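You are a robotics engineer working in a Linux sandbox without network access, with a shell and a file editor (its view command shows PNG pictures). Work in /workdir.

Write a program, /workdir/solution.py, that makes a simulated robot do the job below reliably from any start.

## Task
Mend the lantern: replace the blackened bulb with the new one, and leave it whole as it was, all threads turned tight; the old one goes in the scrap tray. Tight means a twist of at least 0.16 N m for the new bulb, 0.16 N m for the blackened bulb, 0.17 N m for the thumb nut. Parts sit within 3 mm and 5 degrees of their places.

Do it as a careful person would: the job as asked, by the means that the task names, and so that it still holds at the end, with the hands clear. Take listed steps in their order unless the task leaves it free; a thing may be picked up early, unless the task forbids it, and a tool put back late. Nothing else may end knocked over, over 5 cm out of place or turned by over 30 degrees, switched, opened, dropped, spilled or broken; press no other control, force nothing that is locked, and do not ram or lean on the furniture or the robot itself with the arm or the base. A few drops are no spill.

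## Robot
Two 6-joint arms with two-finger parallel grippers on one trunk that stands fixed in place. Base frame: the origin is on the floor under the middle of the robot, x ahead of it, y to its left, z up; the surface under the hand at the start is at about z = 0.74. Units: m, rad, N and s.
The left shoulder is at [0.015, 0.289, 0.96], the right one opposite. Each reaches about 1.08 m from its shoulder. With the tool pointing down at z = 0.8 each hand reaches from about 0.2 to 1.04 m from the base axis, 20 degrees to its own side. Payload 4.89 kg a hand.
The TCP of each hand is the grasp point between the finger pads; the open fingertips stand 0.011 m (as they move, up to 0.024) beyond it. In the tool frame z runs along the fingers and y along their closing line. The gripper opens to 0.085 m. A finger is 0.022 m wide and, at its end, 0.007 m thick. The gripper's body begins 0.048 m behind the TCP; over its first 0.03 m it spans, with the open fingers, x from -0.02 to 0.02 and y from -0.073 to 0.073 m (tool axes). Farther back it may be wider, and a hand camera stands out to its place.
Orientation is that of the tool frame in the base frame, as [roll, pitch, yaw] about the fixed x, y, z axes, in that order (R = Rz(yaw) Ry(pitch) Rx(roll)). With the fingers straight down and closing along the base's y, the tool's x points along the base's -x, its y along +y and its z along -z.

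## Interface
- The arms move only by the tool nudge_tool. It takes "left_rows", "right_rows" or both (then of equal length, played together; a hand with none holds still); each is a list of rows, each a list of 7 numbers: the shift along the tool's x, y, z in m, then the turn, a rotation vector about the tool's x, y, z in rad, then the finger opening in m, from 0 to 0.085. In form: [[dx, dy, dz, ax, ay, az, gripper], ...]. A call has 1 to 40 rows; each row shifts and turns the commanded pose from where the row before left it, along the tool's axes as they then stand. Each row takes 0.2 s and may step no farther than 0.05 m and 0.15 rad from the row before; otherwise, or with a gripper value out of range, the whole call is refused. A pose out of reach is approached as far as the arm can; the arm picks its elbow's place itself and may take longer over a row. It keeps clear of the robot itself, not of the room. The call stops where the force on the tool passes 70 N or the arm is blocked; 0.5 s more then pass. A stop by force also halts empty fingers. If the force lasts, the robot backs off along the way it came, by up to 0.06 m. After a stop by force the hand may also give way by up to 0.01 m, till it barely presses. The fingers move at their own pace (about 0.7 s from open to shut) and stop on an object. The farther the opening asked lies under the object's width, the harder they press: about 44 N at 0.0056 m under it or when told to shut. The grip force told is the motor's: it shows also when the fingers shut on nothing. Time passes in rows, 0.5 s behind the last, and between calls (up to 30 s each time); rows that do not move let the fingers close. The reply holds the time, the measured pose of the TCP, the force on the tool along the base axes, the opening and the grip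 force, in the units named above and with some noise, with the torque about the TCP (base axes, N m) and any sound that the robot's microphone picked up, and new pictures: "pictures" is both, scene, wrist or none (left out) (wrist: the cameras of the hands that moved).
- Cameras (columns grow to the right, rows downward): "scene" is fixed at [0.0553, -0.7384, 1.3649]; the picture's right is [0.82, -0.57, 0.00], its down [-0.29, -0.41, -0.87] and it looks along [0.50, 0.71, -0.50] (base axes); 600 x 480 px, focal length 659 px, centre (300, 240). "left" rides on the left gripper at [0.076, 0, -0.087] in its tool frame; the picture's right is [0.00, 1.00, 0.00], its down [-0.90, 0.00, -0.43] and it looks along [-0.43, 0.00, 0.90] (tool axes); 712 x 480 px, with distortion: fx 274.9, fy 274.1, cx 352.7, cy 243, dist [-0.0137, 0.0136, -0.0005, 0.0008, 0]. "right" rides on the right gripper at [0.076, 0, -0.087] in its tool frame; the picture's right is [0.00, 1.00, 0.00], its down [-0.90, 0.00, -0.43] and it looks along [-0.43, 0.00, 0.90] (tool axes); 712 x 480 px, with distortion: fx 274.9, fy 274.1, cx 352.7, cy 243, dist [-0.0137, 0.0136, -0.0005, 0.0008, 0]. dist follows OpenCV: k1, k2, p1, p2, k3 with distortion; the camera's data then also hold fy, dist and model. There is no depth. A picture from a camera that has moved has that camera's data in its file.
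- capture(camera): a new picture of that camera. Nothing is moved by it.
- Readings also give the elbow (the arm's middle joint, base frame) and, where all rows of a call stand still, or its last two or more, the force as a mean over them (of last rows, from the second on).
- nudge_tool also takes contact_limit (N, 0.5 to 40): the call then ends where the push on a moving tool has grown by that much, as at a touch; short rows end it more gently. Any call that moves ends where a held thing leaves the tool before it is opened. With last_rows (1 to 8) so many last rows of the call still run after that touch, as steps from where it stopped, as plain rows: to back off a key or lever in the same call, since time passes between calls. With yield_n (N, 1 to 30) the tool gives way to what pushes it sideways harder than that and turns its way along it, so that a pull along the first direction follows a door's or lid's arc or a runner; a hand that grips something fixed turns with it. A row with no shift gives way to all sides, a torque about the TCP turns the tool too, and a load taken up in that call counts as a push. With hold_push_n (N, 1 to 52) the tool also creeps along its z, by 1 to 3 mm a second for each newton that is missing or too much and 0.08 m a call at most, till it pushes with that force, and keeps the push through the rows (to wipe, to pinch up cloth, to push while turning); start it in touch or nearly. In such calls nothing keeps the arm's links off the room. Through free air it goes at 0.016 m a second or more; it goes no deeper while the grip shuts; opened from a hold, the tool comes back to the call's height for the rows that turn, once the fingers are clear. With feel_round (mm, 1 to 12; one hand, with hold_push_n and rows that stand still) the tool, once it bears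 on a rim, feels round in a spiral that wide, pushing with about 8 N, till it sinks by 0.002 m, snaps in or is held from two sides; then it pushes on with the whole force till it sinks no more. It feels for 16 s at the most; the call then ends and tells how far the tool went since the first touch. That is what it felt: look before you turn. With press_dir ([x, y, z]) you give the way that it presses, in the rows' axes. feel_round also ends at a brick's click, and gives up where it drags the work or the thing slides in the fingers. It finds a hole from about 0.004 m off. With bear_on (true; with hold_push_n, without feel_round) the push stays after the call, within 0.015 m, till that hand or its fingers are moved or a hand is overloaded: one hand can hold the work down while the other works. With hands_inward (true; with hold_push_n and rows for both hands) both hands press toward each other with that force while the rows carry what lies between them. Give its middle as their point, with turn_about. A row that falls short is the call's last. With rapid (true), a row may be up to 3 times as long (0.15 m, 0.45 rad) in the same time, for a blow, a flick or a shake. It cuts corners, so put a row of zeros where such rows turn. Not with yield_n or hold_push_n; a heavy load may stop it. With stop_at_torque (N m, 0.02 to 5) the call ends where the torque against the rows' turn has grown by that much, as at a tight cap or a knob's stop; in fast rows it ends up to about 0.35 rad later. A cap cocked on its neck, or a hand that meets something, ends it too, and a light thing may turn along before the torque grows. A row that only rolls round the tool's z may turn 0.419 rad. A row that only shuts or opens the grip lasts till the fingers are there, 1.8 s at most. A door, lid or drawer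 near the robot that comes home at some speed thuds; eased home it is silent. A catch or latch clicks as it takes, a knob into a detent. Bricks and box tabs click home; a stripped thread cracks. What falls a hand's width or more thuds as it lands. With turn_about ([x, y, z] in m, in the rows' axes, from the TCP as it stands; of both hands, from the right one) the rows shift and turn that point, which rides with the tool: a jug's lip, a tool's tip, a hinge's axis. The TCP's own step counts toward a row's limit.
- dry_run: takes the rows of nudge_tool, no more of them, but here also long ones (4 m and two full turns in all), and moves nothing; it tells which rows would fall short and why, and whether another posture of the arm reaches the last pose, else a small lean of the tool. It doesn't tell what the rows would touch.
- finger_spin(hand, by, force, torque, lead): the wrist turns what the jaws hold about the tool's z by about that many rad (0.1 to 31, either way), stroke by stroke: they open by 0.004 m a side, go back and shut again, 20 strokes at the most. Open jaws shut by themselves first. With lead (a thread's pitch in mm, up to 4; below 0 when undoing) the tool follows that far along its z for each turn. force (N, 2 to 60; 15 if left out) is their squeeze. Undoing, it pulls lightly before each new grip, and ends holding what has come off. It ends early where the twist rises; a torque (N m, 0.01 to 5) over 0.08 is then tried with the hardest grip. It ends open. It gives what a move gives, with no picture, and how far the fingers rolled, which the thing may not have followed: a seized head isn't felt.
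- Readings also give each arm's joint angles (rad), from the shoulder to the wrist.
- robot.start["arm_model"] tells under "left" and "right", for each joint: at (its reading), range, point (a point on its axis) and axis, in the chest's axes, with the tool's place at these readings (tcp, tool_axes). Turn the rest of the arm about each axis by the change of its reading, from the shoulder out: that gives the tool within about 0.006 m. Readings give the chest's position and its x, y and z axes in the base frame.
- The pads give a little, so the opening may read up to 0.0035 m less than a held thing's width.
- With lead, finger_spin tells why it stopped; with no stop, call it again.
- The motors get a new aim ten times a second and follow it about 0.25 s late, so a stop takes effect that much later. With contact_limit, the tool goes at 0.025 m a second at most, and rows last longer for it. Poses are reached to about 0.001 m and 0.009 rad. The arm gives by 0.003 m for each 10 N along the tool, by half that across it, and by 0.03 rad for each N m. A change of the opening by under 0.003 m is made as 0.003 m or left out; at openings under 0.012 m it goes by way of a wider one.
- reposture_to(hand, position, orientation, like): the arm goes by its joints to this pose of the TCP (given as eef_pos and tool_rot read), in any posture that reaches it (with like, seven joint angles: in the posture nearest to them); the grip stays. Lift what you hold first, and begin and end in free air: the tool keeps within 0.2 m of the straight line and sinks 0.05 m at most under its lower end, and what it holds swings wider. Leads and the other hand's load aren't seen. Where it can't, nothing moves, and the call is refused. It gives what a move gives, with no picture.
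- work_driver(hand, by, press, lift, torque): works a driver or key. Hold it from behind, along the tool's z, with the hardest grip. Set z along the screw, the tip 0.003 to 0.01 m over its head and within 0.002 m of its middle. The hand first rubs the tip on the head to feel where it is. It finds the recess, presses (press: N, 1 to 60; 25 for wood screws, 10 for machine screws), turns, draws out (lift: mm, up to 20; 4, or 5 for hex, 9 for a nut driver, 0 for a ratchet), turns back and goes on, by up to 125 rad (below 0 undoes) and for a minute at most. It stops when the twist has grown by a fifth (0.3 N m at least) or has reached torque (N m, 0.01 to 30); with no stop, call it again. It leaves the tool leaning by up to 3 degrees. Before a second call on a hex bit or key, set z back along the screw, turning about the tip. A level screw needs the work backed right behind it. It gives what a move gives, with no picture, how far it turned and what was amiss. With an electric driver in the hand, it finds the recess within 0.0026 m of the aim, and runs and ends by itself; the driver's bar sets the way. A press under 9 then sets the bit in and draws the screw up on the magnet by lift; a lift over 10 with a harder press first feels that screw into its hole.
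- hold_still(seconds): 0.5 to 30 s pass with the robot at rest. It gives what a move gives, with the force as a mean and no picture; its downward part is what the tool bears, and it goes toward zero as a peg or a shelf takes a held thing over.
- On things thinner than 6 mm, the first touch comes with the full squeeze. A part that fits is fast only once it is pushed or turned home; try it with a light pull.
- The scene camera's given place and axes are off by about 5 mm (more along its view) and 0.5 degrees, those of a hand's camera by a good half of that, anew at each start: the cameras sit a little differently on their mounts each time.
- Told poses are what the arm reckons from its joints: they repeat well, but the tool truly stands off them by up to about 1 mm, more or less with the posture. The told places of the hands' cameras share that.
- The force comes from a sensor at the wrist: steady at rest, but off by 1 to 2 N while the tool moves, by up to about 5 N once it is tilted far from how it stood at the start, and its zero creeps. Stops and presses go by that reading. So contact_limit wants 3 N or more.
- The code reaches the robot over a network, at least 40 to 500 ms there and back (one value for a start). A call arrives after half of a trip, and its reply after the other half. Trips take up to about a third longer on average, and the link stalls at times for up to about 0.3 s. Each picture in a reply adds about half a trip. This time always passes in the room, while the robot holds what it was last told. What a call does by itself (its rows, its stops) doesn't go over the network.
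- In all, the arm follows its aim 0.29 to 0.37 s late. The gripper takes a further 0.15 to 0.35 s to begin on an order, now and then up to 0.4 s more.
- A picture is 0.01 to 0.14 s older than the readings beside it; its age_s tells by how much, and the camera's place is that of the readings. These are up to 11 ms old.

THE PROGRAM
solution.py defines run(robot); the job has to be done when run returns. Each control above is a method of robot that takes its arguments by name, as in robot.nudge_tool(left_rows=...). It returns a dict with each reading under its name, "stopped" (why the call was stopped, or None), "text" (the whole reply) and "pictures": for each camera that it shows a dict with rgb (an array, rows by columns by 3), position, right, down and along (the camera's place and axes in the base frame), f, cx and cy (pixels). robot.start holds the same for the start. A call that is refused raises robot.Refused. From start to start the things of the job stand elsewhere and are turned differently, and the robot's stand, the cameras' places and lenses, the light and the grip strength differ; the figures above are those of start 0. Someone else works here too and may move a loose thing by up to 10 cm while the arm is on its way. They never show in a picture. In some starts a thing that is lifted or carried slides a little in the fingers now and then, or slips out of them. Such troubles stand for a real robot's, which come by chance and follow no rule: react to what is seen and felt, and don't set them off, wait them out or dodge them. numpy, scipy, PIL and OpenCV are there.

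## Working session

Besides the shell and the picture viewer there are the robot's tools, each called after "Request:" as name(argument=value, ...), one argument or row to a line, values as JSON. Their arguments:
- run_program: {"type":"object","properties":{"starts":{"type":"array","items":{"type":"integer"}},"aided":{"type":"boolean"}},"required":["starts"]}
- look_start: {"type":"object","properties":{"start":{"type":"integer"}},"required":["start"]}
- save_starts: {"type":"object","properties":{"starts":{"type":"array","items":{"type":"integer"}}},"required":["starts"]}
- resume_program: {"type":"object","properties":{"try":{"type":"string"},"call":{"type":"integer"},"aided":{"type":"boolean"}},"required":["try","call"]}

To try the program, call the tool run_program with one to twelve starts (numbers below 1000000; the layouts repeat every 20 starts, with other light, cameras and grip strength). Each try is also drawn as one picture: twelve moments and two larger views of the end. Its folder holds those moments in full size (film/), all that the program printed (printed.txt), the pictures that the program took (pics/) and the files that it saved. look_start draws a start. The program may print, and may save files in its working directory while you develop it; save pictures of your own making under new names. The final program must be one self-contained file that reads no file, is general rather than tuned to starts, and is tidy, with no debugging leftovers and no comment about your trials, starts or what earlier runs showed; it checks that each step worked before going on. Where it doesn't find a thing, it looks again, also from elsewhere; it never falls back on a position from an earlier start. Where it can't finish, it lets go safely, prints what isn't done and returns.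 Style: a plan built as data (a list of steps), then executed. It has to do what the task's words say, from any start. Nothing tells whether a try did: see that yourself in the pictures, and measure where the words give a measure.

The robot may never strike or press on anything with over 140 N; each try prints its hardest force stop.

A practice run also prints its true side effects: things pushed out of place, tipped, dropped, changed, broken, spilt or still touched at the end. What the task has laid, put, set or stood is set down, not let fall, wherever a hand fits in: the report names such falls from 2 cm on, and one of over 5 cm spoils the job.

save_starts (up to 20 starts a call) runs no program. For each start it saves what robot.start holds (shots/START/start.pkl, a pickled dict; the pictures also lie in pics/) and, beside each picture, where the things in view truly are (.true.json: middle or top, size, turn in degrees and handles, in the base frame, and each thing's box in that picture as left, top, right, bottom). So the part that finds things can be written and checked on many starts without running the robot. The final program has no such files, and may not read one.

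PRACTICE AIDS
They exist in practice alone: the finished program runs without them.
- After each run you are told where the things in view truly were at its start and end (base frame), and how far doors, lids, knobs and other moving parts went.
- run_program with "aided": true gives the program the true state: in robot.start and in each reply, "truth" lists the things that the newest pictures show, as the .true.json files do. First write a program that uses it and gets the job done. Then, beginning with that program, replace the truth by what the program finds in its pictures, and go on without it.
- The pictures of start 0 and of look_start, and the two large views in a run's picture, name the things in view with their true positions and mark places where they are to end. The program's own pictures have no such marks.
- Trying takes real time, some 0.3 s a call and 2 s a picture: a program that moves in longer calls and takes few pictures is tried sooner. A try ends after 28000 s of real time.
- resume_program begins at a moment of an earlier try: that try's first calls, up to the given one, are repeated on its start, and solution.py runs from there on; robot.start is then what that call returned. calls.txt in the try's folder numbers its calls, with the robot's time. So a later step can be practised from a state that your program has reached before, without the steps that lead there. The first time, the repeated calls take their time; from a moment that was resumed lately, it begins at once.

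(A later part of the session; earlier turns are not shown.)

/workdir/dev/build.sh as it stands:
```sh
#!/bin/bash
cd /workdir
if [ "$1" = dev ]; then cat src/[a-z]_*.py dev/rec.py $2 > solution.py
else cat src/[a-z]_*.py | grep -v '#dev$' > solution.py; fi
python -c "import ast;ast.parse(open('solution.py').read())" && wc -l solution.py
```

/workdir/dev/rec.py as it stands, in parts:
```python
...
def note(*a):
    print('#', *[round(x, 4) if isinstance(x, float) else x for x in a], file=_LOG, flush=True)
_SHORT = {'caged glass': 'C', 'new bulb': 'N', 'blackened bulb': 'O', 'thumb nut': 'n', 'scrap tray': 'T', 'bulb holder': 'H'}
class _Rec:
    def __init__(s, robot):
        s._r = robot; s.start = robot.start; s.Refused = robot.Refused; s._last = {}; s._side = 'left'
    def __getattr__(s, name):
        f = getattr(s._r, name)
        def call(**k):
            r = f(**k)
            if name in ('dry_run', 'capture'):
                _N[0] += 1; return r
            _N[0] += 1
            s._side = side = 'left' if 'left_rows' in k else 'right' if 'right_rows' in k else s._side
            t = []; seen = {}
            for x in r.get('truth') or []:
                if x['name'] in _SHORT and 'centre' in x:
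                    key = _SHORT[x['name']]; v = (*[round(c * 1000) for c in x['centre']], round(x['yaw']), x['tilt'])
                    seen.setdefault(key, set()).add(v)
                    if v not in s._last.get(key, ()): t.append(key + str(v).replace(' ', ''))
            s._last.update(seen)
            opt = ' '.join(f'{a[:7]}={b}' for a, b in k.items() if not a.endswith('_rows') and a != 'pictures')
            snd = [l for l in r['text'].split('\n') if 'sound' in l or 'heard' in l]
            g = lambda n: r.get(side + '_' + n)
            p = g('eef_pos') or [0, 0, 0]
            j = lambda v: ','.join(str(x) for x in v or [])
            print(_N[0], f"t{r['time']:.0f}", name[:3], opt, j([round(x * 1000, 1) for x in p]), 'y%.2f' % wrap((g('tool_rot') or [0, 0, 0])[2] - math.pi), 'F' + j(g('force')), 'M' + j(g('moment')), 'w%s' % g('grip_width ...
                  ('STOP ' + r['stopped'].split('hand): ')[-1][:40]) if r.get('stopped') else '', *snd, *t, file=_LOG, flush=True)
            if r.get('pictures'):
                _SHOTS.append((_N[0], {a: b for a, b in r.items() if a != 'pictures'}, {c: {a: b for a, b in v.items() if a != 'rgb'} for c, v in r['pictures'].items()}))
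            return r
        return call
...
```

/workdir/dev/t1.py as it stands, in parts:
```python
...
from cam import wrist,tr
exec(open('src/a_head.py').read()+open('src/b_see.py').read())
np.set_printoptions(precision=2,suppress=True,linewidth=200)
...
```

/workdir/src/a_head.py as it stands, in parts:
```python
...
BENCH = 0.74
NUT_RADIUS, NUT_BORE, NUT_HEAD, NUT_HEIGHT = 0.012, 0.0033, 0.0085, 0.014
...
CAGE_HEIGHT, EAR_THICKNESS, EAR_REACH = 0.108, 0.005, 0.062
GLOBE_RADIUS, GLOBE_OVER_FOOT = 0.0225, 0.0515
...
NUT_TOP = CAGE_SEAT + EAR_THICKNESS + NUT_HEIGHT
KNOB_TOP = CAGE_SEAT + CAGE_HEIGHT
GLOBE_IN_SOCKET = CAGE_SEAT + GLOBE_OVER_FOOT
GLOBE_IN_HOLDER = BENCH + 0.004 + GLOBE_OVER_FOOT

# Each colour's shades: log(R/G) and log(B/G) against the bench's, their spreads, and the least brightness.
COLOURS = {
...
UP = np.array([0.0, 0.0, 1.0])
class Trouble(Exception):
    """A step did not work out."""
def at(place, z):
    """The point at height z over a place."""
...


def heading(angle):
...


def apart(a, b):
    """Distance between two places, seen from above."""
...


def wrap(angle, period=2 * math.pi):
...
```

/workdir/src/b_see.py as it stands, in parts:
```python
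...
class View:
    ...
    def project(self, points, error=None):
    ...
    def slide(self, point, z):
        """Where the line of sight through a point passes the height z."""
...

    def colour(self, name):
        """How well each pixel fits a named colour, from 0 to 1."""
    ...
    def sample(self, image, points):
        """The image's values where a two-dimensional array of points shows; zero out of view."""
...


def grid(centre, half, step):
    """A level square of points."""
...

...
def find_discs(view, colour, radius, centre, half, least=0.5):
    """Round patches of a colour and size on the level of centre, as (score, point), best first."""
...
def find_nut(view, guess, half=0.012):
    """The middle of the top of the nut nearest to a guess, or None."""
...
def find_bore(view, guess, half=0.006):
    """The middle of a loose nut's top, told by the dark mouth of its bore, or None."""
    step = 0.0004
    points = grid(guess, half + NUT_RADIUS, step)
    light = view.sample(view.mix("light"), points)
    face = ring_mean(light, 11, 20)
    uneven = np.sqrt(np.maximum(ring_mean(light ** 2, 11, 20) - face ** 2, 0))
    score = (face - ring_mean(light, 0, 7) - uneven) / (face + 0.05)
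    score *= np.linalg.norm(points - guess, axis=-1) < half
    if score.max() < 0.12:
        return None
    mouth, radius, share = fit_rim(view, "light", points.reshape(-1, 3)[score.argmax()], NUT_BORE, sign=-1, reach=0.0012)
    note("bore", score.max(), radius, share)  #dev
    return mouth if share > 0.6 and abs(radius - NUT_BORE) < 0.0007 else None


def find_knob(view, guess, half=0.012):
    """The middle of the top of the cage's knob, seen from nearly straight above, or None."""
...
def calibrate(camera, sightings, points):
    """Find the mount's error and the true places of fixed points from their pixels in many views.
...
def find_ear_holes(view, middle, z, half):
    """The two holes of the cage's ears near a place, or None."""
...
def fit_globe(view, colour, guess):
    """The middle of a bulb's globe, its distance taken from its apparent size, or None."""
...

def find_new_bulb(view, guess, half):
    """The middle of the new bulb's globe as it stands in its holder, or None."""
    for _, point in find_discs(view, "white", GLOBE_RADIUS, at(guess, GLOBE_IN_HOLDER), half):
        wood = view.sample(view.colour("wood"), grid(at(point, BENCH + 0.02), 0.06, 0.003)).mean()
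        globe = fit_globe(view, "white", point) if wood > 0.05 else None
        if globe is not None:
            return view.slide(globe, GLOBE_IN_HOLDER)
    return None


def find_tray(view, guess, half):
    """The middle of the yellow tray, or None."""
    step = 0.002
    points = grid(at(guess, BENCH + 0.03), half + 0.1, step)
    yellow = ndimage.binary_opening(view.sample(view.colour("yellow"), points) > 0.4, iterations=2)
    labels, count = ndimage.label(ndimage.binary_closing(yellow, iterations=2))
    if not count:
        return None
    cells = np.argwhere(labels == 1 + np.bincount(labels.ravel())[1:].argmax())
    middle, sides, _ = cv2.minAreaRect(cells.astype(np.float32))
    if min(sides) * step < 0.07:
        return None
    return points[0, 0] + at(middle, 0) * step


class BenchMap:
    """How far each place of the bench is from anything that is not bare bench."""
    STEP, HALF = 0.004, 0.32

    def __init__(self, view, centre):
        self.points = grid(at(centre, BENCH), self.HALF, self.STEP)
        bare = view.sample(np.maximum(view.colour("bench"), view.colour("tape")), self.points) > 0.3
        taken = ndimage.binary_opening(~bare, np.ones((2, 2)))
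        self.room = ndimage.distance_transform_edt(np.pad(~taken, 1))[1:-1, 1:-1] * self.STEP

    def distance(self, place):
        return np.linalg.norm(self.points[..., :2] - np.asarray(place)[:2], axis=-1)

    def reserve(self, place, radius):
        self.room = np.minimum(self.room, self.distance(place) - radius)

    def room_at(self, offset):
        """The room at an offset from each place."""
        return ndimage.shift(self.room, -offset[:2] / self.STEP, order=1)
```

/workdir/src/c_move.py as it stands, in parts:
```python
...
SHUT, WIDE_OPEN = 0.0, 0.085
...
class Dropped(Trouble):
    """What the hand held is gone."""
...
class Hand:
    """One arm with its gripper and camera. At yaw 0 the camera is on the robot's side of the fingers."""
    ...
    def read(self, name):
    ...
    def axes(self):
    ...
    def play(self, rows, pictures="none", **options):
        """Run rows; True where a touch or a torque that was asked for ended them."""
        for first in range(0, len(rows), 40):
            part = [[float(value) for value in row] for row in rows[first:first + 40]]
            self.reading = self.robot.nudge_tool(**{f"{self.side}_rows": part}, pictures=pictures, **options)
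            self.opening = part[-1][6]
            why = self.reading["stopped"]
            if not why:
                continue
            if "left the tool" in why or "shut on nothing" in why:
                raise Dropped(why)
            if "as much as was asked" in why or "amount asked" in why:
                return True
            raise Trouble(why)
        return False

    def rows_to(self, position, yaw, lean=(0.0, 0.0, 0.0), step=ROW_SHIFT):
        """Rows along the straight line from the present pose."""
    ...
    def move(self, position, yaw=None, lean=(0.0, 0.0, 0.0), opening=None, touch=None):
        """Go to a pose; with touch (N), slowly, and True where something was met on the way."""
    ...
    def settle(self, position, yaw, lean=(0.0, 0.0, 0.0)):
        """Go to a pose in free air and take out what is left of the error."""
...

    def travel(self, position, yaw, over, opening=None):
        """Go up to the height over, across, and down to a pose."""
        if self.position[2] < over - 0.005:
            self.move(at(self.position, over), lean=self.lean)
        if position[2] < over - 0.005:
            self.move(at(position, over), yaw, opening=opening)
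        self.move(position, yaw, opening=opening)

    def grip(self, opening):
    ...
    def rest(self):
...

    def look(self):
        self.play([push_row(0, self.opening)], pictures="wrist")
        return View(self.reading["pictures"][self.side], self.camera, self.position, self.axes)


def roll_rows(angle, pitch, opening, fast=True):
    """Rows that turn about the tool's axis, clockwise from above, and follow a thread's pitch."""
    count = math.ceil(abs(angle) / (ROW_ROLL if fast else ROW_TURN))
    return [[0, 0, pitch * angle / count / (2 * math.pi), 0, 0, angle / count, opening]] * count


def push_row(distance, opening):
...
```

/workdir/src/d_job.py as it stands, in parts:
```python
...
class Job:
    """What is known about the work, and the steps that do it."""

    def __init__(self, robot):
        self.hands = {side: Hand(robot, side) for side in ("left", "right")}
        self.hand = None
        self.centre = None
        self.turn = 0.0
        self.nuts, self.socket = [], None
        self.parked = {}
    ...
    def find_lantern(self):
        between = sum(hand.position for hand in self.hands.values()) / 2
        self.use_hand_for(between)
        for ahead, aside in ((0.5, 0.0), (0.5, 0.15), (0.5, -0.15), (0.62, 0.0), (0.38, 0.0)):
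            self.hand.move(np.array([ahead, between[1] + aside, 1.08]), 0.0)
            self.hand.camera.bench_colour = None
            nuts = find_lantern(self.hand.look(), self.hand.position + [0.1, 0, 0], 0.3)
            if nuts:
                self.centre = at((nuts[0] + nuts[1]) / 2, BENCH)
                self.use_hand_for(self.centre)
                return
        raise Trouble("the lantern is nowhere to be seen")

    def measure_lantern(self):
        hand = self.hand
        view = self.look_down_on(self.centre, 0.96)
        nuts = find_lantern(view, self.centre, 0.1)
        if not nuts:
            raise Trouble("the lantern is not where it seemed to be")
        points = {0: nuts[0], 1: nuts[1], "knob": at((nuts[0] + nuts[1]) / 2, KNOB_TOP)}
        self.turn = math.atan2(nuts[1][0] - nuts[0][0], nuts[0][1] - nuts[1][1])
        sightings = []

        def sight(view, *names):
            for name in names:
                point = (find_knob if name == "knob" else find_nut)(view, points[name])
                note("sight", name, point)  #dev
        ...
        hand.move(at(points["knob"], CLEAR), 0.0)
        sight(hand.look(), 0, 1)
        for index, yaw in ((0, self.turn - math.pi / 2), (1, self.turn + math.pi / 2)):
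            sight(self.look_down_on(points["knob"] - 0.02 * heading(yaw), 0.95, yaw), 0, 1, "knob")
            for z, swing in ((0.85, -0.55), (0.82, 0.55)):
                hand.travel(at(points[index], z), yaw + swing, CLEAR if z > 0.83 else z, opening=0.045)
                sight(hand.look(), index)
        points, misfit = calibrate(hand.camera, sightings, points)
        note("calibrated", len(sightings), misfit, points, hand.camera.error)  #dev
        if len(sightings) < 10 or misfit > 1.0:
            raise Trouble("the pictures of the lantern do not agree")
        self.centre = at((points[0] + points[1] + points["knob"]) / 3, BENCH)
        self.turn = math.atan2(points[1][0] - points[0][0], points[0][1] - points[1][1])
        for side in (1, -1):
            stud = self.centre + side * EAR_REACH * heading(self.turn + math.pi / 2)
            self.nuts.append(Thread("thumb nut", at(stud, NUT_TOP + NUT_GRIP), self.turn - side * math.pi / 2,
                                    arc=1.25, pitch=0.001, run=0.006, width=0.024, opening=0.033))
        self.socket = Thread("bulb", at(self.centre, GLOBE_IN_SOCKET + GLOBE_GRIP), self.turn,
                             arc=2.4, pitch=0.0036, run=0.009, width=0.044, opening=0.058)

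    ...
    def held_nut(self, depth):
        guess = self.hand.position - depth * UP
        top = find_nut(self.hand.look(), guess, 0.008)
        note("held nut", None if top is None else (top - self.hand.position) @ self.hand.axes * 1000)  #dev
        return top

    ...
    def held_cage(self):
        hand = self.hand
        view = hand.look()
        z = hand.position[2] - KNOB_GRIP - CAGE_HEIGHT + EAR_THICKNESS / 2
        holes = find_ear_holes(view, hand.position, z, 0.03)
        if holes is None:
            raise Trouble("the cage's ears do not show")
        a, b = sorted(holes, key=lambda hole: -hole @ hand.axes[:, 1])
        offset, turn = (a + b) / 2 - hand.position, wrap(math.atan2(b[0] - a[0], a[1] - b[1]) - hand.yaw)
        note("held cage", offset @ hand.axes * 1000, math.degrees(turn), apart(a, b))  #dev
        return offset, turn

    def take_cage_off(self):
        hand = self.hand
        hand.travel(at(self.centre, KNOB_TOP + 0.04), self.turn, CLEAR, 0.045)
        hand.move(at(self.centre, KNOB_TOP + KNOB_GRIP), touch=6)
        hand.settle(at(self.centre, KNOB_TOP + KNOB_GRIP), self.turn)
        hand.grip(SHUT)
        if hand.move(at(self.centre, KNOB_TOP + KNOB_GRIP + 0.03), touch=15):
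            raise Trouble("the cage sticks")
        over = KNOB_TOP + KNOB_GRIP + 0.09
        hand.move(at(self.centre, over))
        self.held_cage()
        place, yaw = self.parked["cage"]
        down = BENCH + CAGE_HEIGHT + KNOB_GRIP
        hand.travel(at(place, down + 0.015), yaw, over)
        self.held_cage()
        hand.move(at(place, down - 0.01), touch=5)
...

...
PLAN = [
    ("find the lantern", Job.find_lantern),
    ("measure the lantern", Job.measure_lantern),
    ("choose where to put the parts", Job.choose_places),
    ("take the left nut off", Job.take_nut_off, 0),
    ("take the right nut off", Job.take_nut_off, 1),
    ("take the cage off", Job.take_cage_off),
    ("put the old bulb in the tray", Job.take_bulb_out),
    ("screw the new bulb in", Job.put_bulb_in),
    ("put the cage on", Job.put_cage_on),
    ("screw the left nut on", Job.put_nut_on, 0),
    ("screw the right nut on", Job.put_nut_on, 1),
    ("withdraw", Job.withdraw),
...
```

View /workdir/dev/v.png

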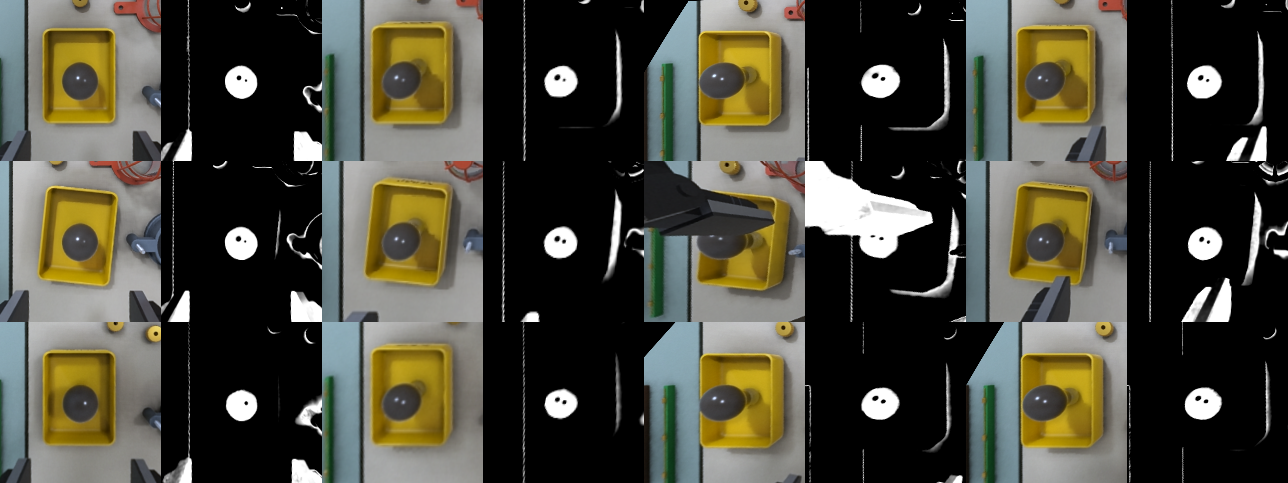

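```bash
cd /workdir && python - <<'E'
p='src/b_see.py'; s=open(p).read()
s=s.replace('''    note("bore", score.max(), radius, share)  #dev
''','')
a=s.index('def find_new_bulb'); b=s.index('class BenchMap')
s=s[:a]+'''def find_new_bulb(view, guess, half):
    """The middle of the new bulb's globe as it stands in its holder, or None."""
    for _, point in find_discs(view, "white", GLOBE_RADIUS, at(guess, GLOBE_IN_HOLDER), half):
        wood = view.sample(view.colour("wood"), grid(at(point, BENCH + 0.02), 0.06, 0.003)).mean()
        globe = fit_globe(view, "white", point) if wood > 0.05 else None
        if globe is not None:
            return view.slide(globe, GLOBE_IN_HOLDER)
    return None


def find_tray(view, guess, half):
    """The middle of the yellow tray's floor, or None."""
    step = 0.002
    points = grid(at(guess, BENCH + 0.03), half + 0.1, step)
    yellow = ndimage.binary_opening(view.sample(view.colour("yellow"), points) > 0.4, iterations=2)
    labels, count = ndimage.label(ndimage.binary_closing(yellow, iterations=2))
    if not count:
        return None
    cells = np.argwhere(labels == 1 + np.bincount(labels.ravel())[1:].argmax())
    middle, sides, _ = cv2.minAreaRect(cells.astype(np.float32))
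    if min(sides) * step < 0.07:
        return None
    return at(points[0, 0] + at(middle, 0) * step, TRAY_FLOOR)


'''+s[b:]
open(p,'w').write(s)
p='src/a_head.py'; s=open(p).read()
s=s.replace('''GLOBE_IN_HOLDER = BENCH + 0.004 + GLOBE_OVER_FOOT
''','''GLOBE_IN_HOLDER = BENCH + 0.004 + GLOBE_OVER_FOOT
TRAY_FLOOR = BENCH + 0.004
''')
open(p,'w').write(s)
p='src/c_move.py'; s=open(p).read()
s=s.replace('''            if "as much as was asked" in why or "amount asked" in why:''','''            if "as much as was asked" in why or "amount asked" in why or "feel_round" in options:''')
s=s.replace('''    def travel(''','''    def lower(self, position, force, expected):
        """Go down to a place till something bears; a touch above the expected height is tried twice."""
        if self.move(position, lean=self.lean, touch=force) and self.position[2] > expected:
            self.move(position, lean=self.lean, touch=force)
        return self.position[2] <= expected

    def travel(''')
s=s.replace('''    def look(self):
        self.play([push_row(0, self.opening)], pictures="wrist")
''','''    def look(self):
        self.play([push_row(0, self.opening)], pictures="wrist")
''')
open(p,'w').write(s)
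E
cat > src/d_thread.py <<'E'


# ---------------------------------------------------------------- threads

SEATING_TWIST, TIGHT_TWIST, ENOUGH_TWIST = 0.13, 0.28, 0.22
PULL = 0.0022


class Jammed(Trouble):
    """A part stopped turning well above its seat."""


@dataclass
class Thread:
    """A stud or the socket, and how the hand works the part on it."""
    name: str
    axis: np.ndarray    # the hand's place when it grips the seated part
    yaw: float          # the middle of the arc that the hand has room for
    arc: float
    pitch: float
    run: float          # how far the part rises before it comes free
    width: float
    opening: float
    rise: float = 0.0   # how far the part is over its seat now; None with no part on

    def advance(self, angle):
        """How far a turn moves the part."""
        return angle * self.pitch / (2 * math.pi)

    def start(self, direction):
        """The yaw at which a stroke begins; direction 1 tightens, -1 undoes."""
        return self.yaw + direction * self.arc / 2


def grip_and_turn(hand, thread, height, direction, fast, after=(), **options):
    """From open jaws: line up with the thread, shut, and make one stroke."""
    rows = hand.rows_to(thread.axis + height * UP, thread.start(direction)) + [push_row(0, SHUT)]
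    rows += roll_rows(direction * thread.arc, thread.pitch, SHUT, fast and thread.pitch < 0.002) + list(after)
    stopped = hand.play(rows, **options)
    if abs(hand.width - thread.width) > 0.004:
        raise Trouble(f"the jaws did not close on the {thread.name}")
    return stopped


def let_go_and_return(hand, thread, direction, before=()):
    """Open the jaws and roll back to the start of the arc."""
    back = hand.yaw - thread.start(direction)
    hand.play([*before, push_row(0, thread.opening), *(roll_rows(back, 0, thread.opening) if back else [])])


def unscrew(hand, thread):
    """Turn a part off its thread, stroke by stroke, with a light pull after each; ends holding it."""
    stroke = thread.advance(thread.arc)
    for _ in range(math.ceil(2 * thread.run / stroke)):
        height = float(np.clip(thread.rise - 0.001, 0, thread.run - 0.002))
        grip_and_turn(hand, thread, height, -1, True, after=[push_row(-PULL, SHUT)])
        thread.rise += stroke
        followed = hand.position[2] - thread.axis[2] - height - stroke > PULL / 2
        if followed and not hand.move(hand.position + 0.004 * UP, touch=5):
            note("off", thread.rise)  #dev
            thread.rise = None
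            return
        let_go_and_return(hand, thread, -1, before=[push_row(PULL, SHUT)])
    raise Trouble(f"the {thread.name} does not come off")


def set_on(hand, thread, place):
    """Lower the held part onto its thread; where it stops on a rim, feel round for the way in."""
    mouth = thread.axis[2] + thread.run + 0.004
    if not hand.lower(at(place, thread.axis[2]), 4, mouth):
        note("rim", (hand.position - thread.axis) * 1000)  #dev
        hand.play([push_row(0, SHUT)], hold_push_n=8, feel_round=4)
        note("felt", hand.reading["text"][:300], (hand.position - thread.axis) * 1000)  #dev
    if hand.position[2] > mouth:
        raise Trouble(f"the {thread.name} does not go onto its thread")


def start_thread(hand, thread):
    """With the held part resting on its thread at the start of the arc, turn it till it holds a pull."""
    for _ in range(math.ceil(3 * math.pi / thread.arc)):
        hand.play([push_row(0.001, SHUT), *roll_rows(thread.arc, thread.pitch, SHUT, False)], stop_at_torque=0.2)
        pressed = hand.position[2]
        hand.play([push_row(-0.001 - PULL, SHUT)])
        caught = hand.position[2] - pressed < PULL / 2
        note("start_thread", pressed - thread.axis[2], hand.position[2] - pressed, caught)  #dev
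        let_go_and_return(hand, thread, 1, before=[push_row(PULL, SHUT)])
        if caught:
            thread.rise = min(pressed - thread.axis[2], thread.run)
            return
        hand.play(hand.rows_to(at(thread.axis, pressed), thread.start(1)) + [push_row(0, SHUT)])
    raise Trouble(f"the {thread.name} does not catch its thread")


def tighten(hand, thread, zero, wanted):
    """Go on with the present stroke in small steps; True once the twist wanted has been met twice running."""
    twist, before = hand.twist - zero, 0.0
    while hand.yaw > thread.start(-1) - 0.1:
        step = float(np.clip((wanted - twist) / 1.5, 0.025, 0.1))
        hand.play(roll_rows(step, thread.pitch, SHUT, False))
        twist = hand.twist - zero
        note("tighten", round(twist, 2))  #dev
        if min(twist, before) >= wanted:
            return True
        if max(twist, before) < 0.08 and step == 0.1:
            break
        before = twist
    return False


def screw_home(hand, thread):
    """Turn a started part down till it is tight; ends with open jaws."""
    wanted = TIGHT_TWIST
    while thread.rise > -thread.run:
        zero, near = hand.twist, thread.rise < thread.pitch
        stopped = grip_and_turn(hand, thread, max(thread.rise, 0.0), 1, not near,
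                                stop_at_torque=SEATING_TWIST if near else TIGHT_TWIST)
        resists = stopped or hand.twist - zero > SEATING_TWIST
        tight = resists and tighten(hand, thread, zero, wanted)
        thread.rise -= thread.advance(thread.start(1) - hand.yaw)
        if tight:
            hand.grip(thread.opening)
            note("tight", thread.rise, zero, hand.twist)  #dev
            if thread.rise > 0.002:
                raise Jammed(f"the {thread.name} jams above its seat")
            thread.rise = 0.0
            return
        if resists and thread.rise < 0:
            wanted = max(ENOUGH_TWIST, wanted - 0.015)
        let_go_and_return(hand, thread, 1)
    thread.rise = 0.0
    raise Trouble(f"the {thread.name} does not get tight")
E
cat > src/e_job.py <<'E'


# ---------------------------------------------------------------- the job

CAMERA_OUT = 0.076
NUT_GRIP = 0.0125    # of the TCP over a nut's top
KNOB_GRIP = 0.013    # over the knob's top
GLOBE_GRIP = 0.0075  # over the middle of a globe
CLEAR = KNOB_TOP + 0.05
LOOKOUTS = [(-0.12, 0.0), (-0.05, 0.16), (-0.05, -0.16), (-0.2, 0.16), (-0.2, -0.16), (0.03, 0.0),
            (-0.05, 0.32), (-0.05, -0.32)]


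@dataclass
class Part:
    """A loose part: how the hand holds it, and where it rests while it is off the lantern."""
    name: str
    width: float
    opening: float
    reach: float              # from the TCP down to its foot
    over: float               # the TCP's height for carrying it
    place: np.ndarray = None  # of its foot
    yaw: float = 0.0
    resting: bool = False


class Job:
    """What is known about the work, and the steps that do it."""

    def __init__(self, robot):
        self.hands = {side: Hand(robot, side) for side in ("left", "right")}
        self.hand = None
        self.held = None
        self.centre = sum(hand.position for hand in self.hands.values()) / 2
        self.turn = 0.0
        self.studs, self.socket = [], None
        self.cage_on = True
        self.nuts = [Part("thumb nut", 0.024, 0.04, NUT_GRIP + NUT_HEIGHT, CLEAR) for _ in range(2)]
        self.cage = Part("cage", 0.021, 0.045, KNOB_GRIP + CAGE_HEIGHT, KNOB_TOP + KNOB_GRIP + 0.09)
        self.old_bulb, self.new_bulb = (Part(name, 0.044, 0.062, GLOBE_GRIP + GLOBE_OVER_FOOT, CLEAR)
                                        for name in ("blackened bulb", "new bulb"))

    # Looking.

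    def use_hand_for(self, place):
        """Choose the arm for a place, and move the other out of its way."""
        side, other, away = ("left", "right", -0.45) if place[1] > 0.015 else ("right", "left", 0.45)
        if self.hand is not self.hands[side]:
            self.hands[other].move(np.array([0.55, place[1] + away, 1.12]), 0.0)
            self.hand = self.hands[side]

    def look_down_on(self, place, z=0.96, yaw=0.0, opening=None):
        """A picture with the camera straight over a place, as far as the leaflet behind the lantern allows."""
        position = at(place, z) + CAMERA_OUT * heading(yaw)
        position[0] = min(position[0], self.centre[0] + 0.11)
        self.hand.travel(position, yaw, min(z, CLEAR), opening)
        return self.hand.look()

    def survey(self):
        """A picture of the whole work place."""
        self.hand.travel(at(self.centre, 1.08) - [0.1, 0, 0], 0.0, CLEAR, None if self.held else WIDE_OPEN)
        return self.hand.look()

    def search(self, name, find, guess):
        """Find a thing with find(view, guess, half): near a guess, else from elsewhere; then look from above it."""
        for spot in [guess] + [self.centre + [*offset, 0] for offset in LOOKOUTS]:
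            found = find(self.look_down_on(spot - [0.04, 0, 0], 0.98), spot, 0.13)
            if found is not None and apart(found, spot) > 0.02:
                found = find(self.look_down_on(found), found, 0.02)
            if found is not None:
                return found
        raise Trouble(f"the {name} is nowhere to be seen")

    def locate_nut(self, nut):
        """Find a nut on the bench, leaving aside the studs and the other nut."""
        others = [stud.axis for stud in self.studs] + [other.place for other in self.nuts if other.resting and other is not nut]

        def find(view, guess, half):
            discs = find_discs(view, "brass", NUT_RADIUS, at(guess, BENCH + NUT_HEIGHT), half)
            for _, point in sorted(discs, key=lambda item: apart(item[1], guess)):
                top = find_nut(view, point, 0.004)
                if top is not None and all(apart(top, other) > 0.02 for other in others):
                    return top
            return None

        nut.place, nut.resting = at(self.search(nut.name, find, nut.place), BENCH), True

    def locate_cage(self):
        """Find the cage on the bench by the holes in its ears."""
        cage = self.cage

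        def find(view, guess, half):
            holes = find_ear_holes(view, guess, BENCH + EAR_THICKNESS / 2, half)
            if holes is None or apart(sum(holes) / 2, self.centre) < 0.05:
                return None
            cage.yaw += wrap(across(*holes) - cage.yaw, math.pi)
            return sum(holes) / 2

        cage.place, cage.resting = at(self.search(cage.name, find, cage.place), BENCH), True

    def shows_on(self, thread, colour, radius, z):
        """Whether a part of this colour sits on a thread."""
        view = self.look_down_on(thread.axis, yaw=wrap(thread.yaw, math.pi) if thread is self.socket else 0.0)
        return bool(find_discs(view, colour, radius, at(thread.axis, z), 0.003, least=0.3))

    # Handling.

    def free_yaw(self, place):
        """The yaw near zero at which hand and camera keep clear of the tall things."""
        tall = [self.centre] + [part.place for part in (self.cage, self.old_bulb, self.new_bulb)
                                if part.resting and apart(part.place, place) > 0.02]

        def room(yaw):
            side = 0.06 * heading(yaw + math.pi / 2)
            outline = [place - CAMERA_OUT * heading(yaw), place + side, place - side]
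            return min(apart(point, thing) for point in outline for thing in tall)

        return max(np.radians(np.arange(-120, 121, 15)), key=lambda yaw: min(room(yaw), 0.09) - 0.004 * abs(yaw))

    def choose_places(self):
        """Find bare bench for the cage and the nuts, as far as they do not rest on it yet."""
        bench = BenchMap(self.survey(), self.centre)
        spots = bench.points.reshape(-1, 3)
        away = bench.distance(self.centre)
        behind = np.maximum(bench.points[..., 0] - self.centre[0], 0)
        if not self.cage.resting:
            choices = []
            for yaw in np.radians([0, 30, -30, 60, -60, 90]):
                ear = EAR_REACH * heading(self.turn + yaw + math.pi / 2)
                room = np.minimum(bench.room - 0.042, np.minimum(bench.room_at(ear), bench.room_at(-ear)) - 0.014)
                score = np.minimum(room, 0.025) - 0.1 * away - 0.3 * behind - 0.004 * abs(yaw) - (room < 0.008)
                choices.append((score.max(), spots[score.argmax()], self.turn + yaw, ear))
            _, self.cage.place, self.cage.yaw, ear = max(choices, key=lambda choice: choice[0])
            for offset, radius in ((0, 0.055), (ear, 0.015), (-ear, 0.015)):
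                bench.reserve(self.cage.place + offset, radius)
        for nut, stud in zip(self.nuts, self.studs):
            if not nut.resting:
                score = np.minimum(bench.room, 0.045) - 0.08 * bench.distance(stud.axis) - 0.3 * behind
                nut.place = spots[(score - (bench.room < 0.028) - (away < 0.135)).argmax()]
                nut.yaw = self.free_yaw(nut.place)
                bench.reserve(nut.place, 0.015)
        note("places", self.cage.place, self.cage.yaw, [(n.place, n.yaw) for n in self.nuts])  #dev

    def reach_round(self, name, position, yaw, opening):
        """Bring the open fingers down round a thing, stopping at a touch."""
        self.hand.travel(position + 0.03 * UP, yaw, CLEAR, opening)
        if not self.hand.lower(position, 6, position[2] + 0.002):
            raise Trouble(f"the fingers met something at the {name}")

    def take(self, part, position, yaw):
        self.reach_round(part.name, position, yaw, part.opening)
        self.hand.settle(position, yaw)
        self.hand.grip(SHUT)
        if abs(self.hand.width - part.width) > 0.004:
            raise Trouble(f"the jaws did not close on the {part.name}")
        self.held, part.resting = part, False

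    def take_off(self, part, thread):
        """Unscrew a part and lift it off its thread."""
        thread.rise = thread.run if thread.rise is None else thread.rise
        self.reach_round(part.name, thread.axis, thread.start(-1), thread.opening)
        unscrew(self.hand, thread)
        self.held = part
        if self.hand.move(at(self.hand.position, thread.axis[2] + 0.03), touch=10):
            raise Trouble(f"the {part.name} sticks")

    def carry(self, position, yaw):
        self.hand.travel(position, yaw, self.held.over)
        if abs(self.hand.width - self.held.width) > 0.005:
            raise Dropped(f"the {self.held.name} is not in the hand")

    def put_down(self):
        """Stand the held part in its resting place and draw the hand off."""
        hand, part = self.hand, self.held
        position = part.place + part.reach * UP
        self.carry(position + 0.025 * UP, part.yaw)
        if not hand.lower(position - 0.012 * UP, 4, position[2] + 0.01):
            raise Trouble(f"something is in the way of the {part.name}")
        hand.grip(part.opening)
        self.held, part.resting = None, True
        hand.move(hand.position + 0.05 * UP)

    def recover(self):
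        """After a trouble: put down what is still in the hand, and draw the open hand clear."""
        hand = self.hand
        hand.rest()
        if self.held and abs(hand.width - self.held.width) < 0.005:
            hand.move(hand.position + 0.02 * UP, touch=12)
            self.put_down()
        self.held = None
        hand.grip(min(WIDE_OPEN, max(hand.opening, hand.width + 0.009)))
        hand.move(hand.position + 0.03 * UP, lean=hand.lean, touch=15)
        hand.move(at(hand.position, max(CLEAR, hand.position[2])))

    def held_nut(self):
        """Where the held nut's top is, in the tool's axes."""
        hand = self.hand
        top = find_bore(hand.look(), hand.position - NUT_GRIP * UP)
        if top is None:
            raise Trouble("the nut does not sit right in the fingers")
        note("held nut", (top - hand.position) @ hand.axes * 1000)  #dev
        return (top - hand.position) @ hand.axes

    def held_cage(self):
        """The middle of the held cage's ears from the TCP, and their turn against the hand's."""
        hand = self.hand
        z = hand.position[2] - self.cage.reach + EAR_THICKNESS / 2
        holes = find_ear_holes(hand.look(), hand.position, z, 0.03)
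        if holes is None:
            raise Trouble("the cage does not hang right in the fingers")
        offset, turn = sum(holes) / 2 - hand.position, wrap(across(*holes) - hand.yaw, math.pi)
        note("held cage", offset @ hand.axes * 1000, math.degrees(turn), apart(*holes))  #dev
        return offset, turn

    def screw_in(self, part, thread):
        """Tighten a part; one that jams is taken off again for a new try."""
        try:
            screw_home(self.hand, thread)
        except Jammed:
            self.take_off(part, thread)
            raise

    # The steps.

    def find_lantern(self):
        between = self.centre
        self.use_hand_for(between)
        for ahead, aside in ((0.5, 0.0), (0.5, 0.15), (0.5, -0.15), (0.62, 0.0), (0.38, 0.0)):
            self.hand.move(np.array([ahead, between[1] + aside, 1.08]), 0.0)
            self.hand.camera.bench_colour = None
            nuts = find_lantern(self.hand.look(), self.hand.position + [0.1, 0, 0], 0.3)
            if nuts:
                self.centre = at((nuts[0] + nuts[1]) / 2, BENCH)
                self.use_hand_for(self.centre)
                return
        raise Trouble("the lantern is nowhere to be seen")

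    def measure_lantern(self):
        """Look at the nuts and the knob from all sides; that places them and sets the camera right."""
        hand, sightings = self.hand, []
        hand.camera.bench_colour = None
        self.survey()
        view = self.look_down_on(self.centre)
        nuts = find_lantern(view, self.centre, 0.1)
        if not nuts:
            self.find_lantern()
            raise Trouble("the lantern is not where it seemed to be")
        points = {0: nuts[0], 1: nuts[1], "knob": at((nuts[0] + nuts[1]) / 2, KNOB_TOP)}
        turn = across(*nuts)

        def sight(view, *names):
            for name in names:
                point = (find_knob if name == "knob" else find_nut)(view, points[name])
                if point is not None:
                    sightings.append((view, name, view.project(point)))

        sight(view, 0, 1, "knob")
        hand.move(at(points["knob"], CLEAR), 0.0)
        sight(hand.look(), 0, 1)
        for index, yaw in ((0, turn - math.pi / 2), (1, turn + math.pi / 2)):
            sight(self.look_down_on(points["knob"] - 0.02 * heading(yaw), 0.95, yaw), 0, 1, "knob")
            for z, swing in ((0.85, -0.55), (0.82, 0.55)):
                hand.travel(at(points[index], z), yaw + swing, CLEAR if z > 0.83 else z, opening=0.045)
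                sight(hand.look(), index)
        points, misfit = calibrate(hand.camera, sightings, points)
        note("calibrated", len(sightings), misfit, points, hand.camera.error)  #dev
        if len(sightings) < 10 or misfit > 1.0:
            raise Trouble("the pictures of the lantern do not agree")
        self.centre = at((points[0] + points[1] + points["knob"]) / 3, BENCH)
        self.turn = across(points[0], points[1])
        self.studs = [Thread("thumb nut", at(self.centre + side * EAR_REACH * heading(self.turn + math.pi / 2), NUT_TOP + NUT_GRIP),
                             self.turn - side * math.pi / 2, arc=1.25, pitch=0.001, run=0.006, width=0.024, opening=0.033)
                      for side in (1, -1)]
        self.socket = Thread("bulb", at(self.centre, GLOBE_IN_SOCKET + GLOBE_GRIP),
                             self.turn, arc=2.4, pitch=0.0036, run=0.009, width=0.044, opening=0.058)

    def take_nut_off(self, index):
        nut, stud = self.nuts[index], self.studs[index]
        if stud.rise is not None or self.shows_on(stud, "brass", NUT_RADIUS, NUT_TOP + stud.run):
            self.choose_places()
            self.take_off(nut, stud)
            self.put_down()
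        self.locate_nut(nut)

    def take_cage_off(self):
        hand, cage = self.hand, self.cage
        if self.cage_on:
            self.choose_places()
            self.take(cage, at(self.centre, KNOB_TOP + KNOB_GRIP), self.turn)
            if hand.move(hand.position + 0.03 * UP, touch=15):
                raise Trouble("the cage sticks")
            self.cage_on = False
            self.put_down()
        self.locate_cage()

    def scrap_old_bulb(self):
        bulb = self.old_bulb
        bulb.place = self.search("tray", find_tray, self.centre + [0, -0.17, 0] if bulb.place is None else bulb.place)
        if self.socket.rise is not None:
            self.take_off(bulb, self.socket)
            self.hand.look()  #dev
            bulb.place = self.search("tray", find_tray, bulb.place)
            self.put_down()
        view = self.look_down_on(bulb.place)
        tray = find_tray(view, bulb.place, 0.12)
        if tray is None or not find_discs(view, "dark", GLOBE_RADIUS, tray + 0.04 * UP, 0.03, least=0.6):
            raise Trouble("the blackened bulb is not in the tray")

    def put_bulb_in(self):
        hand, bulb, socket = self.hand, self.new_bulb, self.socket
        if socket.rise is None:
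            globe = find_new_bulb(self.survey(), self.centre, 0.3)
            globe = self.search(bulb.name, find_new_bulb, self.centre if globe is None else globe)
            bulb.yaw = self.free_yaw(globe)
            hand.travel(globe + 0.055 * UP, bulb.yaw, CLEAR, bulb.opening)
            globe = find_new_bulb(hand.look(), globe, 0.01)
            if globe is None:
                raise Trouble("the new bulb is not where it was")
            bulb.place = globe - GLOBE_OVER_FOOT * UP
            self.take(bulb, globe + GLOBE_GRIP * UP, bulb.yaw)
            hand.look()  #dev
            self.carry(socket.axis + 0.035 * UP, socket.start(1))
            hand.settle(socket.axis + 0.035 * UP, socket.start(1))
            hand.look()  #dev
            set_on(hand, socket, socket.axis)
            start_thread(hand, socket)
            self.held = None
        self.screw_in(bulb, socket)
        if not self.shows_on(socket, "white", GLOBE_RADIUS, GLOBE_IN_SOCKET):
            raise Trouble("the new bulb does not show in the socket")

    def put_cage_on(self):
        hand, cage = self.hand, self.cage
        seat = KNOB_TOP + KNOB_GRIP
        if not self.cage_on:
            self.locate_cage()
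            self.take(cage, cage.place + cage.reach * UP, cage.yaw)
            self.carry(at(self.centre, cage.over), self.turn)
            for z in (seat + 0.03, seat + 0.027):
                offset, turn = self.held_cage()
                place = self.centre - offset
                hand.settle(at(place, z), self.turn - turn)
            if not hand.lower(at(place, seat - 0.004), 6, seat + 0.003):
                raise Trouble("the cage does not go down over the studs")
            hand.grip(cage.opening)
            self.held, self.cage_on = None, True
        knob = find_knob(self.look_down_on(self.centre), at(self.centre, KNOB_TOP))
        note("knob", None if knob is None else (knob - self.centre) * 1000)  #dev
        if knob is None or apart(knob, self.centre) > 0.003:
            raise Trouble("the cage does not sit right")

    def put_nut_on(self, index):
        hand, nut, stud = self.hand, self.nuts[index], self.studs[index]
        if stud.rise is None:
            self.locate_nut(nut)
            top, nut.yaw = nut.place + NUT_HEIGHT * UP, self.free_yaw(nut.place)
            hand.travel(top + 0.04 * UP, nut.yaw, CLEAR, nut.opening)
            top = find_bore(hand.look(), top)
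            if top is None:
                raise Trouble("the nut is not where it was")
            self.take(nut, top + NUT_GRIP * UP, nut.yaw)
            taken = self.held_nut()
            self.carry(stud.axis + 0.024 * UP, stud.start(1))
            offset = self.held_nut()
            if np.linalg.norm(offset - taken) > 0.001:
                raise Trouble("the nut slid in the fingers")
            place = stud.axis - hand.axes @ offset
            place = place + [0.0015, 0, 0] * np.array(index)  #dev
            hand.settle(at(place, stud.axis[2] + 0.021), stud.start(1))
            set_on(hand, stud, place)
            start_thread(hand, stud)
            self.held = None
        self.screw_in(nut, stud)
        hand.move(stud.axis + 0.03 * UP, stud.yaw)
        top = find_nut(hand.look(), at(stud.axis, NUT_TOP))
        note("nut on", None if top is None else (top - stud.axis) * 1000)  #dev

    def withdraw(self):
        self.survey()


@dataclass
class Step:
    what: str
    action: object
    arguments: tuple = ()
    tries: int = 4


PLAN = [
    Step("find the lantern", Job.find_lantern, tries=2),
    Step("measure the lantern", Job.measure_lantern),
    Step("take the left nut off", Job.take_nut_off, (0,)),
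    Step("take the right nut off", Job.take_nut_off, (1,)),
    Step("take the cage off", Job.take_cage_off),
    Step("put the blackened bulb in the tray", Job.scrap_old_bulb),
    Step("screw the new bulb in", Job.put_bulb_in),
    Step("put the cage on", Job.put_cage_on),
    Step("screw the left nut on", Job.put_nut_on, (0,)),
    Step("screw the right nut on", Job.put_nut_on, (1,)),
    Step("draw the hand clear", Job.withdraw),
]


def attempt(robot, job, step):
    """Do a step, getting clear and starting it again after each trouble; True once it has worked."""
    for _ in range(step.tries):
        note("STEP", step.what)  #dev
        try:
            step.action(job, *step.arguments)
            return True
        except (Trouble, robot.Refused) as trouble:
            print(f"Trying to {step.what}: {trouble}")
            note("TROUBLE", trouble)  #dev
            job.hand.look()  #dev
        try:
            job.recover()
        except (Trouble, robot.Refused) as trouble:
            print(f"Getting clear: {trouble}")
    return False


def run(robot):
    job = Job(robot)
    for number, step in enumerate(PLAN):
        if not attempt(robot, job, step):
            print("Not done: " + "; ".join(left.what for left in PLAN[number:]))
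            return
    print("The lantern is mended.")
E
mv src/d_job.py dev/old_d_job.py
python - <<'E'
p='/workdir/src/a_head.py'; s=open(p).read()
s+='''

def across(left, right):
    """The yaw at which the fingers close along the line between two places."""
    return math.atan2(right[0] - left[0], left[1] - right[1])
'''
open(p,'w').write(s)
p='/workdir/src/c_move.py'; s=open(p).read()
s=s.replace("def roll_rows(angle, pitch, opening, fast=True):","def roll_rows(angle, pitch, opening, fast=True):")
open(p,'w').write(s)
p='/workdir/dev/rec.py'; s=open(p).read()
s=s.replace("""            s._last.update(seen)
""","""            s._last.update(seen)
            if (r.get(side + '_grasp_force') or 0) > 15 and r.get('truth'):
                P = np.array(r[side + '_eef_pos']); A = Rotation.from_euler('xyz', r[side + '_tool_rot']).as_matrix()
                near = [(apart(x['centre'], P), x) for x in r['truth'] if x['name'] in _SHORT and 'centre' in x and _SHORT[x['name']] in 'CNOn' and abs(P[2] - x['centre'][2] - {'C': .067, 'n': .02}.get(_SHORT[x['name']], .022)) < .03]
                if near and min(n[0] for n in near) < 0.02:
                    x = min(near, key=lambda n: n[0])[1]; o = (np.array(x['centre']) - P) @ A * 1000
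                    if s._o is not None and s._o[0] == x['name'] and (np.linalg.norm(o - s._o[1]) > 2.6 or abs(x['tilt'] - s._o[2]) > 3):
                        t.append('SLIP%s->%s,tilt%s->%s' % (s._o[1].round(1), o.round(1), s._o[2], x['tilt'])); s._o = None
                    if s._o is None or s._o[0] != x['name']: s._o = (x['name'], o, x['tilt'])
            elif (r.get(side + '_grasp_force') or 0) <= 15: s._o = None
""").replace("s._side = 'left'\n","s._side = 'left'; s._o = None\n",1)
open(p,'w').write(s)
E
cat > dev/x1.py <<'E'

def _exp(robot):
    job=Job(robot); job.find_lantern(); job.measure_lantern(); job.choose_places()
    hand,nut,stud=job.hand,job.nuts[0],job.studs[0]
    job.take_off(nut,stud)
    for dx,dy in ((1.5,0),(0,-2),(-2,2)):
        hand.move(stud.axis+0.024*UP,stud.start(1))
        off=job.held_nut(); place=stud.axis-hand.axes@off+np.array([dx,dy,0])/1000
        hand.settle(at(place,stud.axis[2]+0.021),stud.start(1))
        try: set_on(hand,stud,place)
        except Trouble as t: note('T',t)
        hand.look()
        note('pull',hand.move(at(hand.position,stud.axis[2]+0.024),touch=8))
    place=stud.axis-hand.axes@job.held_nut()
    hand.settle(at(place,stud.axis[2]+0.021),stud.start(1)); set_on(hand,stud,place); start_thread(hand,stud); screw_home(hand,stud)
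    hand.look()
    hand.settle(stud.axis,stud.yaw-0.4); hand.grip(SHUT)
    for i in range(12): hand.play(roll_rows(-0.06,0.001,SHUT,False))
_run=_exp
E
dev/build.sh dev dev/x1.py
```

```text
1158 solution.py
```

Request:
run_program(
  starts=[24,23],
  aided=true,
)

```text
start 24: the program ran to its end; ended at 459 s after 207 calls; force stops 0; side effects: cl nut0 is still touched; picture: runs/011_start24/film.png
truly, at the start (base frame, m): caged glass middle [0.613, 0.04, 0.824], turned -90.0 degrees; new bulb middle [0.441, 0.047, 0.781], turned -103.0 degrees; thumb nut middle [0.613, 0.102, 0.782], turned -90.0 degrees; thumb nut middle [0.613, -0.022, 0.782], turned -90.0 degrees; blackened bulb middle [0.613, 0.04, 0.807], turned -90.0 degrees; scrap tray top [0.578, -0.13, 0.744], turned 90.0 degrees; scrap tray middle [0.578, -0.13, 0.757], turned -90.0 degrees; brown mailer right inner wall middle [0.543, 0.367, 0.741], turned to 0.0 degrees (shut 90.0, open 0.0); bulb holder middle [0.434, 0.018, 0.75], turned -103.0 degrees; socket lid middle [0.722, 0.345, 0.794], turned to -0.0 degrees (shut 0.0, open 115.0); lantern leaflet middle [0.779, 0.055, 0.873], turned -87.0 degrees; green bus bar middle [0.638, -0.255, 0.747], turned 0.0 degrees; brown mailer right wall top middle [0.543, 0.404, 0.741], turned to 0.0 degrees (shut 90.0, open 0.0); green sample socket middle [0.718, 0.345, 0.768], turned -90.0 degrees; brown bus bar middle [0.638, -0.295, 0.747], turned 0.0 degrees; brown mailer right outer wall middle [0.543, 0.442, 0.741], turned to -0.0 degrees (shut 90.0, open 0.0)
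truly, at the end (base frame, m): caged glass middle [0.613, 0.04, 0.824], turned -90.0 degrees; new bulb middle [0.441, 0.047, 0.781], turned -103.0 degrees; thumb nut middle [0.613, 0.102, 0.782], turned -39.0 degrees; thumb nut middle [0.613, -0.022, 0.782], turned -90.0 degrees; blackened bulb middle [0.613, 0.04, 0.807], turned -90.0 degrees; scrap tray top [0.578, -0.13, 0.744], turned 90.0 degrees; lantern leaflet middle [0.779, 0.055, 0.873], turned -87.0 degrees; bulb holder middle [0.434, 0.018, 0.75], turned -103.0 degrees; scrap tray middle [0.578, -0.13, 0.757], turned -90.0 degrees; green bus bar middle [0.638, -0.255, 0.747], turned 0.0 degrees; strip gland middle [0.578, -0.387, 0.752], turned -180.0 degrees; terminal block middle [0.573, -0.465, 0.747], turned -90.0 degrees; rocker switch middle [0.573, -0.52, 0.753], turned -90.0 degrees; blue bus bar middle [0.638, -0.335, 0.747], turned 0.0 degrees; brown bus bar middle [0.638, -0.295, 0.747], turned 0.0 degrees; strip base middle [0.668, -0.535, 0.769], turned -90.0 degrees
truly, parts that move: brown mailer right inner wall turns from 90 (shut) to 0 (open) degrees: 0 at the start, 0 to 0 on the way, 0 at the end; socket lid turns from 0 (shut) to 115 (open) degrees: -0 at the start, -0 to -0 on the way, -0 at the end; brown mailer right wall top turns from 90 (shut) to 0 (open) degrees: 0 at the start, 0 to 0 on the way, 0 at the end; brown mailer right outer wall turns from 90 (shut) to 0 (open) degrees: -0 at the start, -0 to -0 on the way, -0 at the end; brown mailer right back ear turns from 90 (shut) to 0 (open) degrees: 0 at the start, 0 to 0 on the way, 0 at the end; brown mailer right front ear turns from 90 (shut) to 0 (open) degrees: -0 at the start, -0 to -0 on the way, -0 at the end

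start 23: the program ran to its end; ended at 422 s after 206 calls; force stops 0; side effects: cl nut0 is still touched; picture: runs/011_start23/film.png
truly, at the start (base frame, m): caged glass middle [0.613, -0.06, 0.824], turned -90.0 degrees; new bulb middle [0.479, 0.027, 0.781], turned -80.0 degrees; thumb nut middle [0.613, 0.002, 0.782], turned -90.0 degrees; thumb nut middle [0.613, -0.122, 0.782], turned -90.0 degrees; blackened bulb middle [0.613, -0.06, 0.807], turned -90.0 degrees; scrap tray top [0.578, -0.23, 0.744], turned 90.0 degrees; socket lid middle [0.722, 0.245, 0.794], turned to -0.0 degrees (shut 0.0, open 115.0); brown mailer right inner wall middle [0.543, 0.267, 0.741], turned to 0.0 degrees (shut 90.0, open 0.0); brown mailer right wall top middle [0.543, 0.304, 0.741], turned to 0.0 degrees (shut 90.0, open 0.0); bulb holder middle [0.484, -0.002, 0.75], turned -80.0 degrees; scrap tray middle [0.578, -0.23, 0.757], turned -90.0 degrees; green sample socket middle [0.718, 0.245, 0.768], turned -90.0 degrees; brown mailer right outer wall middle [0.543, 0.342, 0.741], turned to -0.0 degrees (shut 90.0, open 0.0); brown mailer right front ear middle [0.456, 0.356, 0.741], turned to -0.0 degrees (shut 90.0, open 0.0); green bus bar middle [0.638, -0.355, 0.747], turned 0.0 degrees; brown mailer right back ear middle [0.63, 0.356, 0.741], turned to 0.0 degrees (shut 90.0, open 0.0)
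truly, at the end (base frame, m): caged glass middle [0.613, -0.06, 0.824], turned -90.0 degrees; new bulb middle [0.479, 0.027, 0.781], turned -80.0 degrees; thumb nut middle [0.613, 0.002, 0.782], turned -12.0 degrees; thumb nut middle [0.613, -0.122, 0.782], turned -90.0 degrees; blackened bulb middle [0.613, -0.06, 0.807], turned -90.0 degrees; scrap tray top [0.578, -0.23, 0.744], turned 90.0 degrees; bulb holder middle [0.484, -0.002, 0.75], turned -80.0 degrees; scrap tray middle [0.578, -0.23, 0.757], turned -90.0 degrees; socket lid middle [0.722, 0.245, 0.794], turned to -0.0 degrees (shut 0.0, open 115.0); green sample socket middle [0.718, 0.245, 0.768], turned -90.0 degrees; brown mailer right inner wall middle [0.543, 0.267, 0.741], turned to 0.0 degrees (shut 90.0, open 0.0); lantern leaflet middle [0.909, -0.061, 0.873], turned -95.0 degrees; brown mailer right wall top middle [0.543, 0.304, 0.741], turned to 0.0 degrees (shut 90.0, open 0.0); brown mailer right outer wall middle [0.543, 0.342, 0.741], turned to -0.0 degrees (shut 90.0, open 0.0); brown mailer right back ear middle [0.63, 0.356, 0.741], turned to 0.0 degrees (shut 90.0, open 0.0); green bus bar middle [0.638, -0.355, 0.747], turned 0.0 degrees
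truly, parts that move: socket lid turns from 0 (shut) to 115 (open) degrees: -0 at the start, -0 to -0 on the way, -0 at the end; brown mailer right inner wall turns from 90 (shut) to 0 (open) degrees: 0 at the start, 0 to 0 on the way, 0 at the end; brown mailer right wall top turns from 90 (shut) to 0 (open) degrees: 0 at the start, 0 to 0 on the way, 0 at the end; brown mailer right outer wall turns from 90 (shut) to 0 (open) degrees: -0 at the start, -0 to -0 on the way, -0 at the end; brown mailer right front ear turns from 90 (shut) to 0 (open) degrees: -0 at the start, -0 to -0 on the way, -0 at the end; brown mailer right back ear turns from 90 (shut) to 0 (open) degrees: 0 at the start, 0 to 0 on the way, 0 at the end; brown mailer back wall turns from 90 (shut) to 0 (open) degrees: -0 at the start, -0 to -0 on the way, -0 at the end; brown mailer front wall turns from 90 (shut) to 0 (open) degrees: 0 at the start, 0 to 0 on the way, 0 at the end
```

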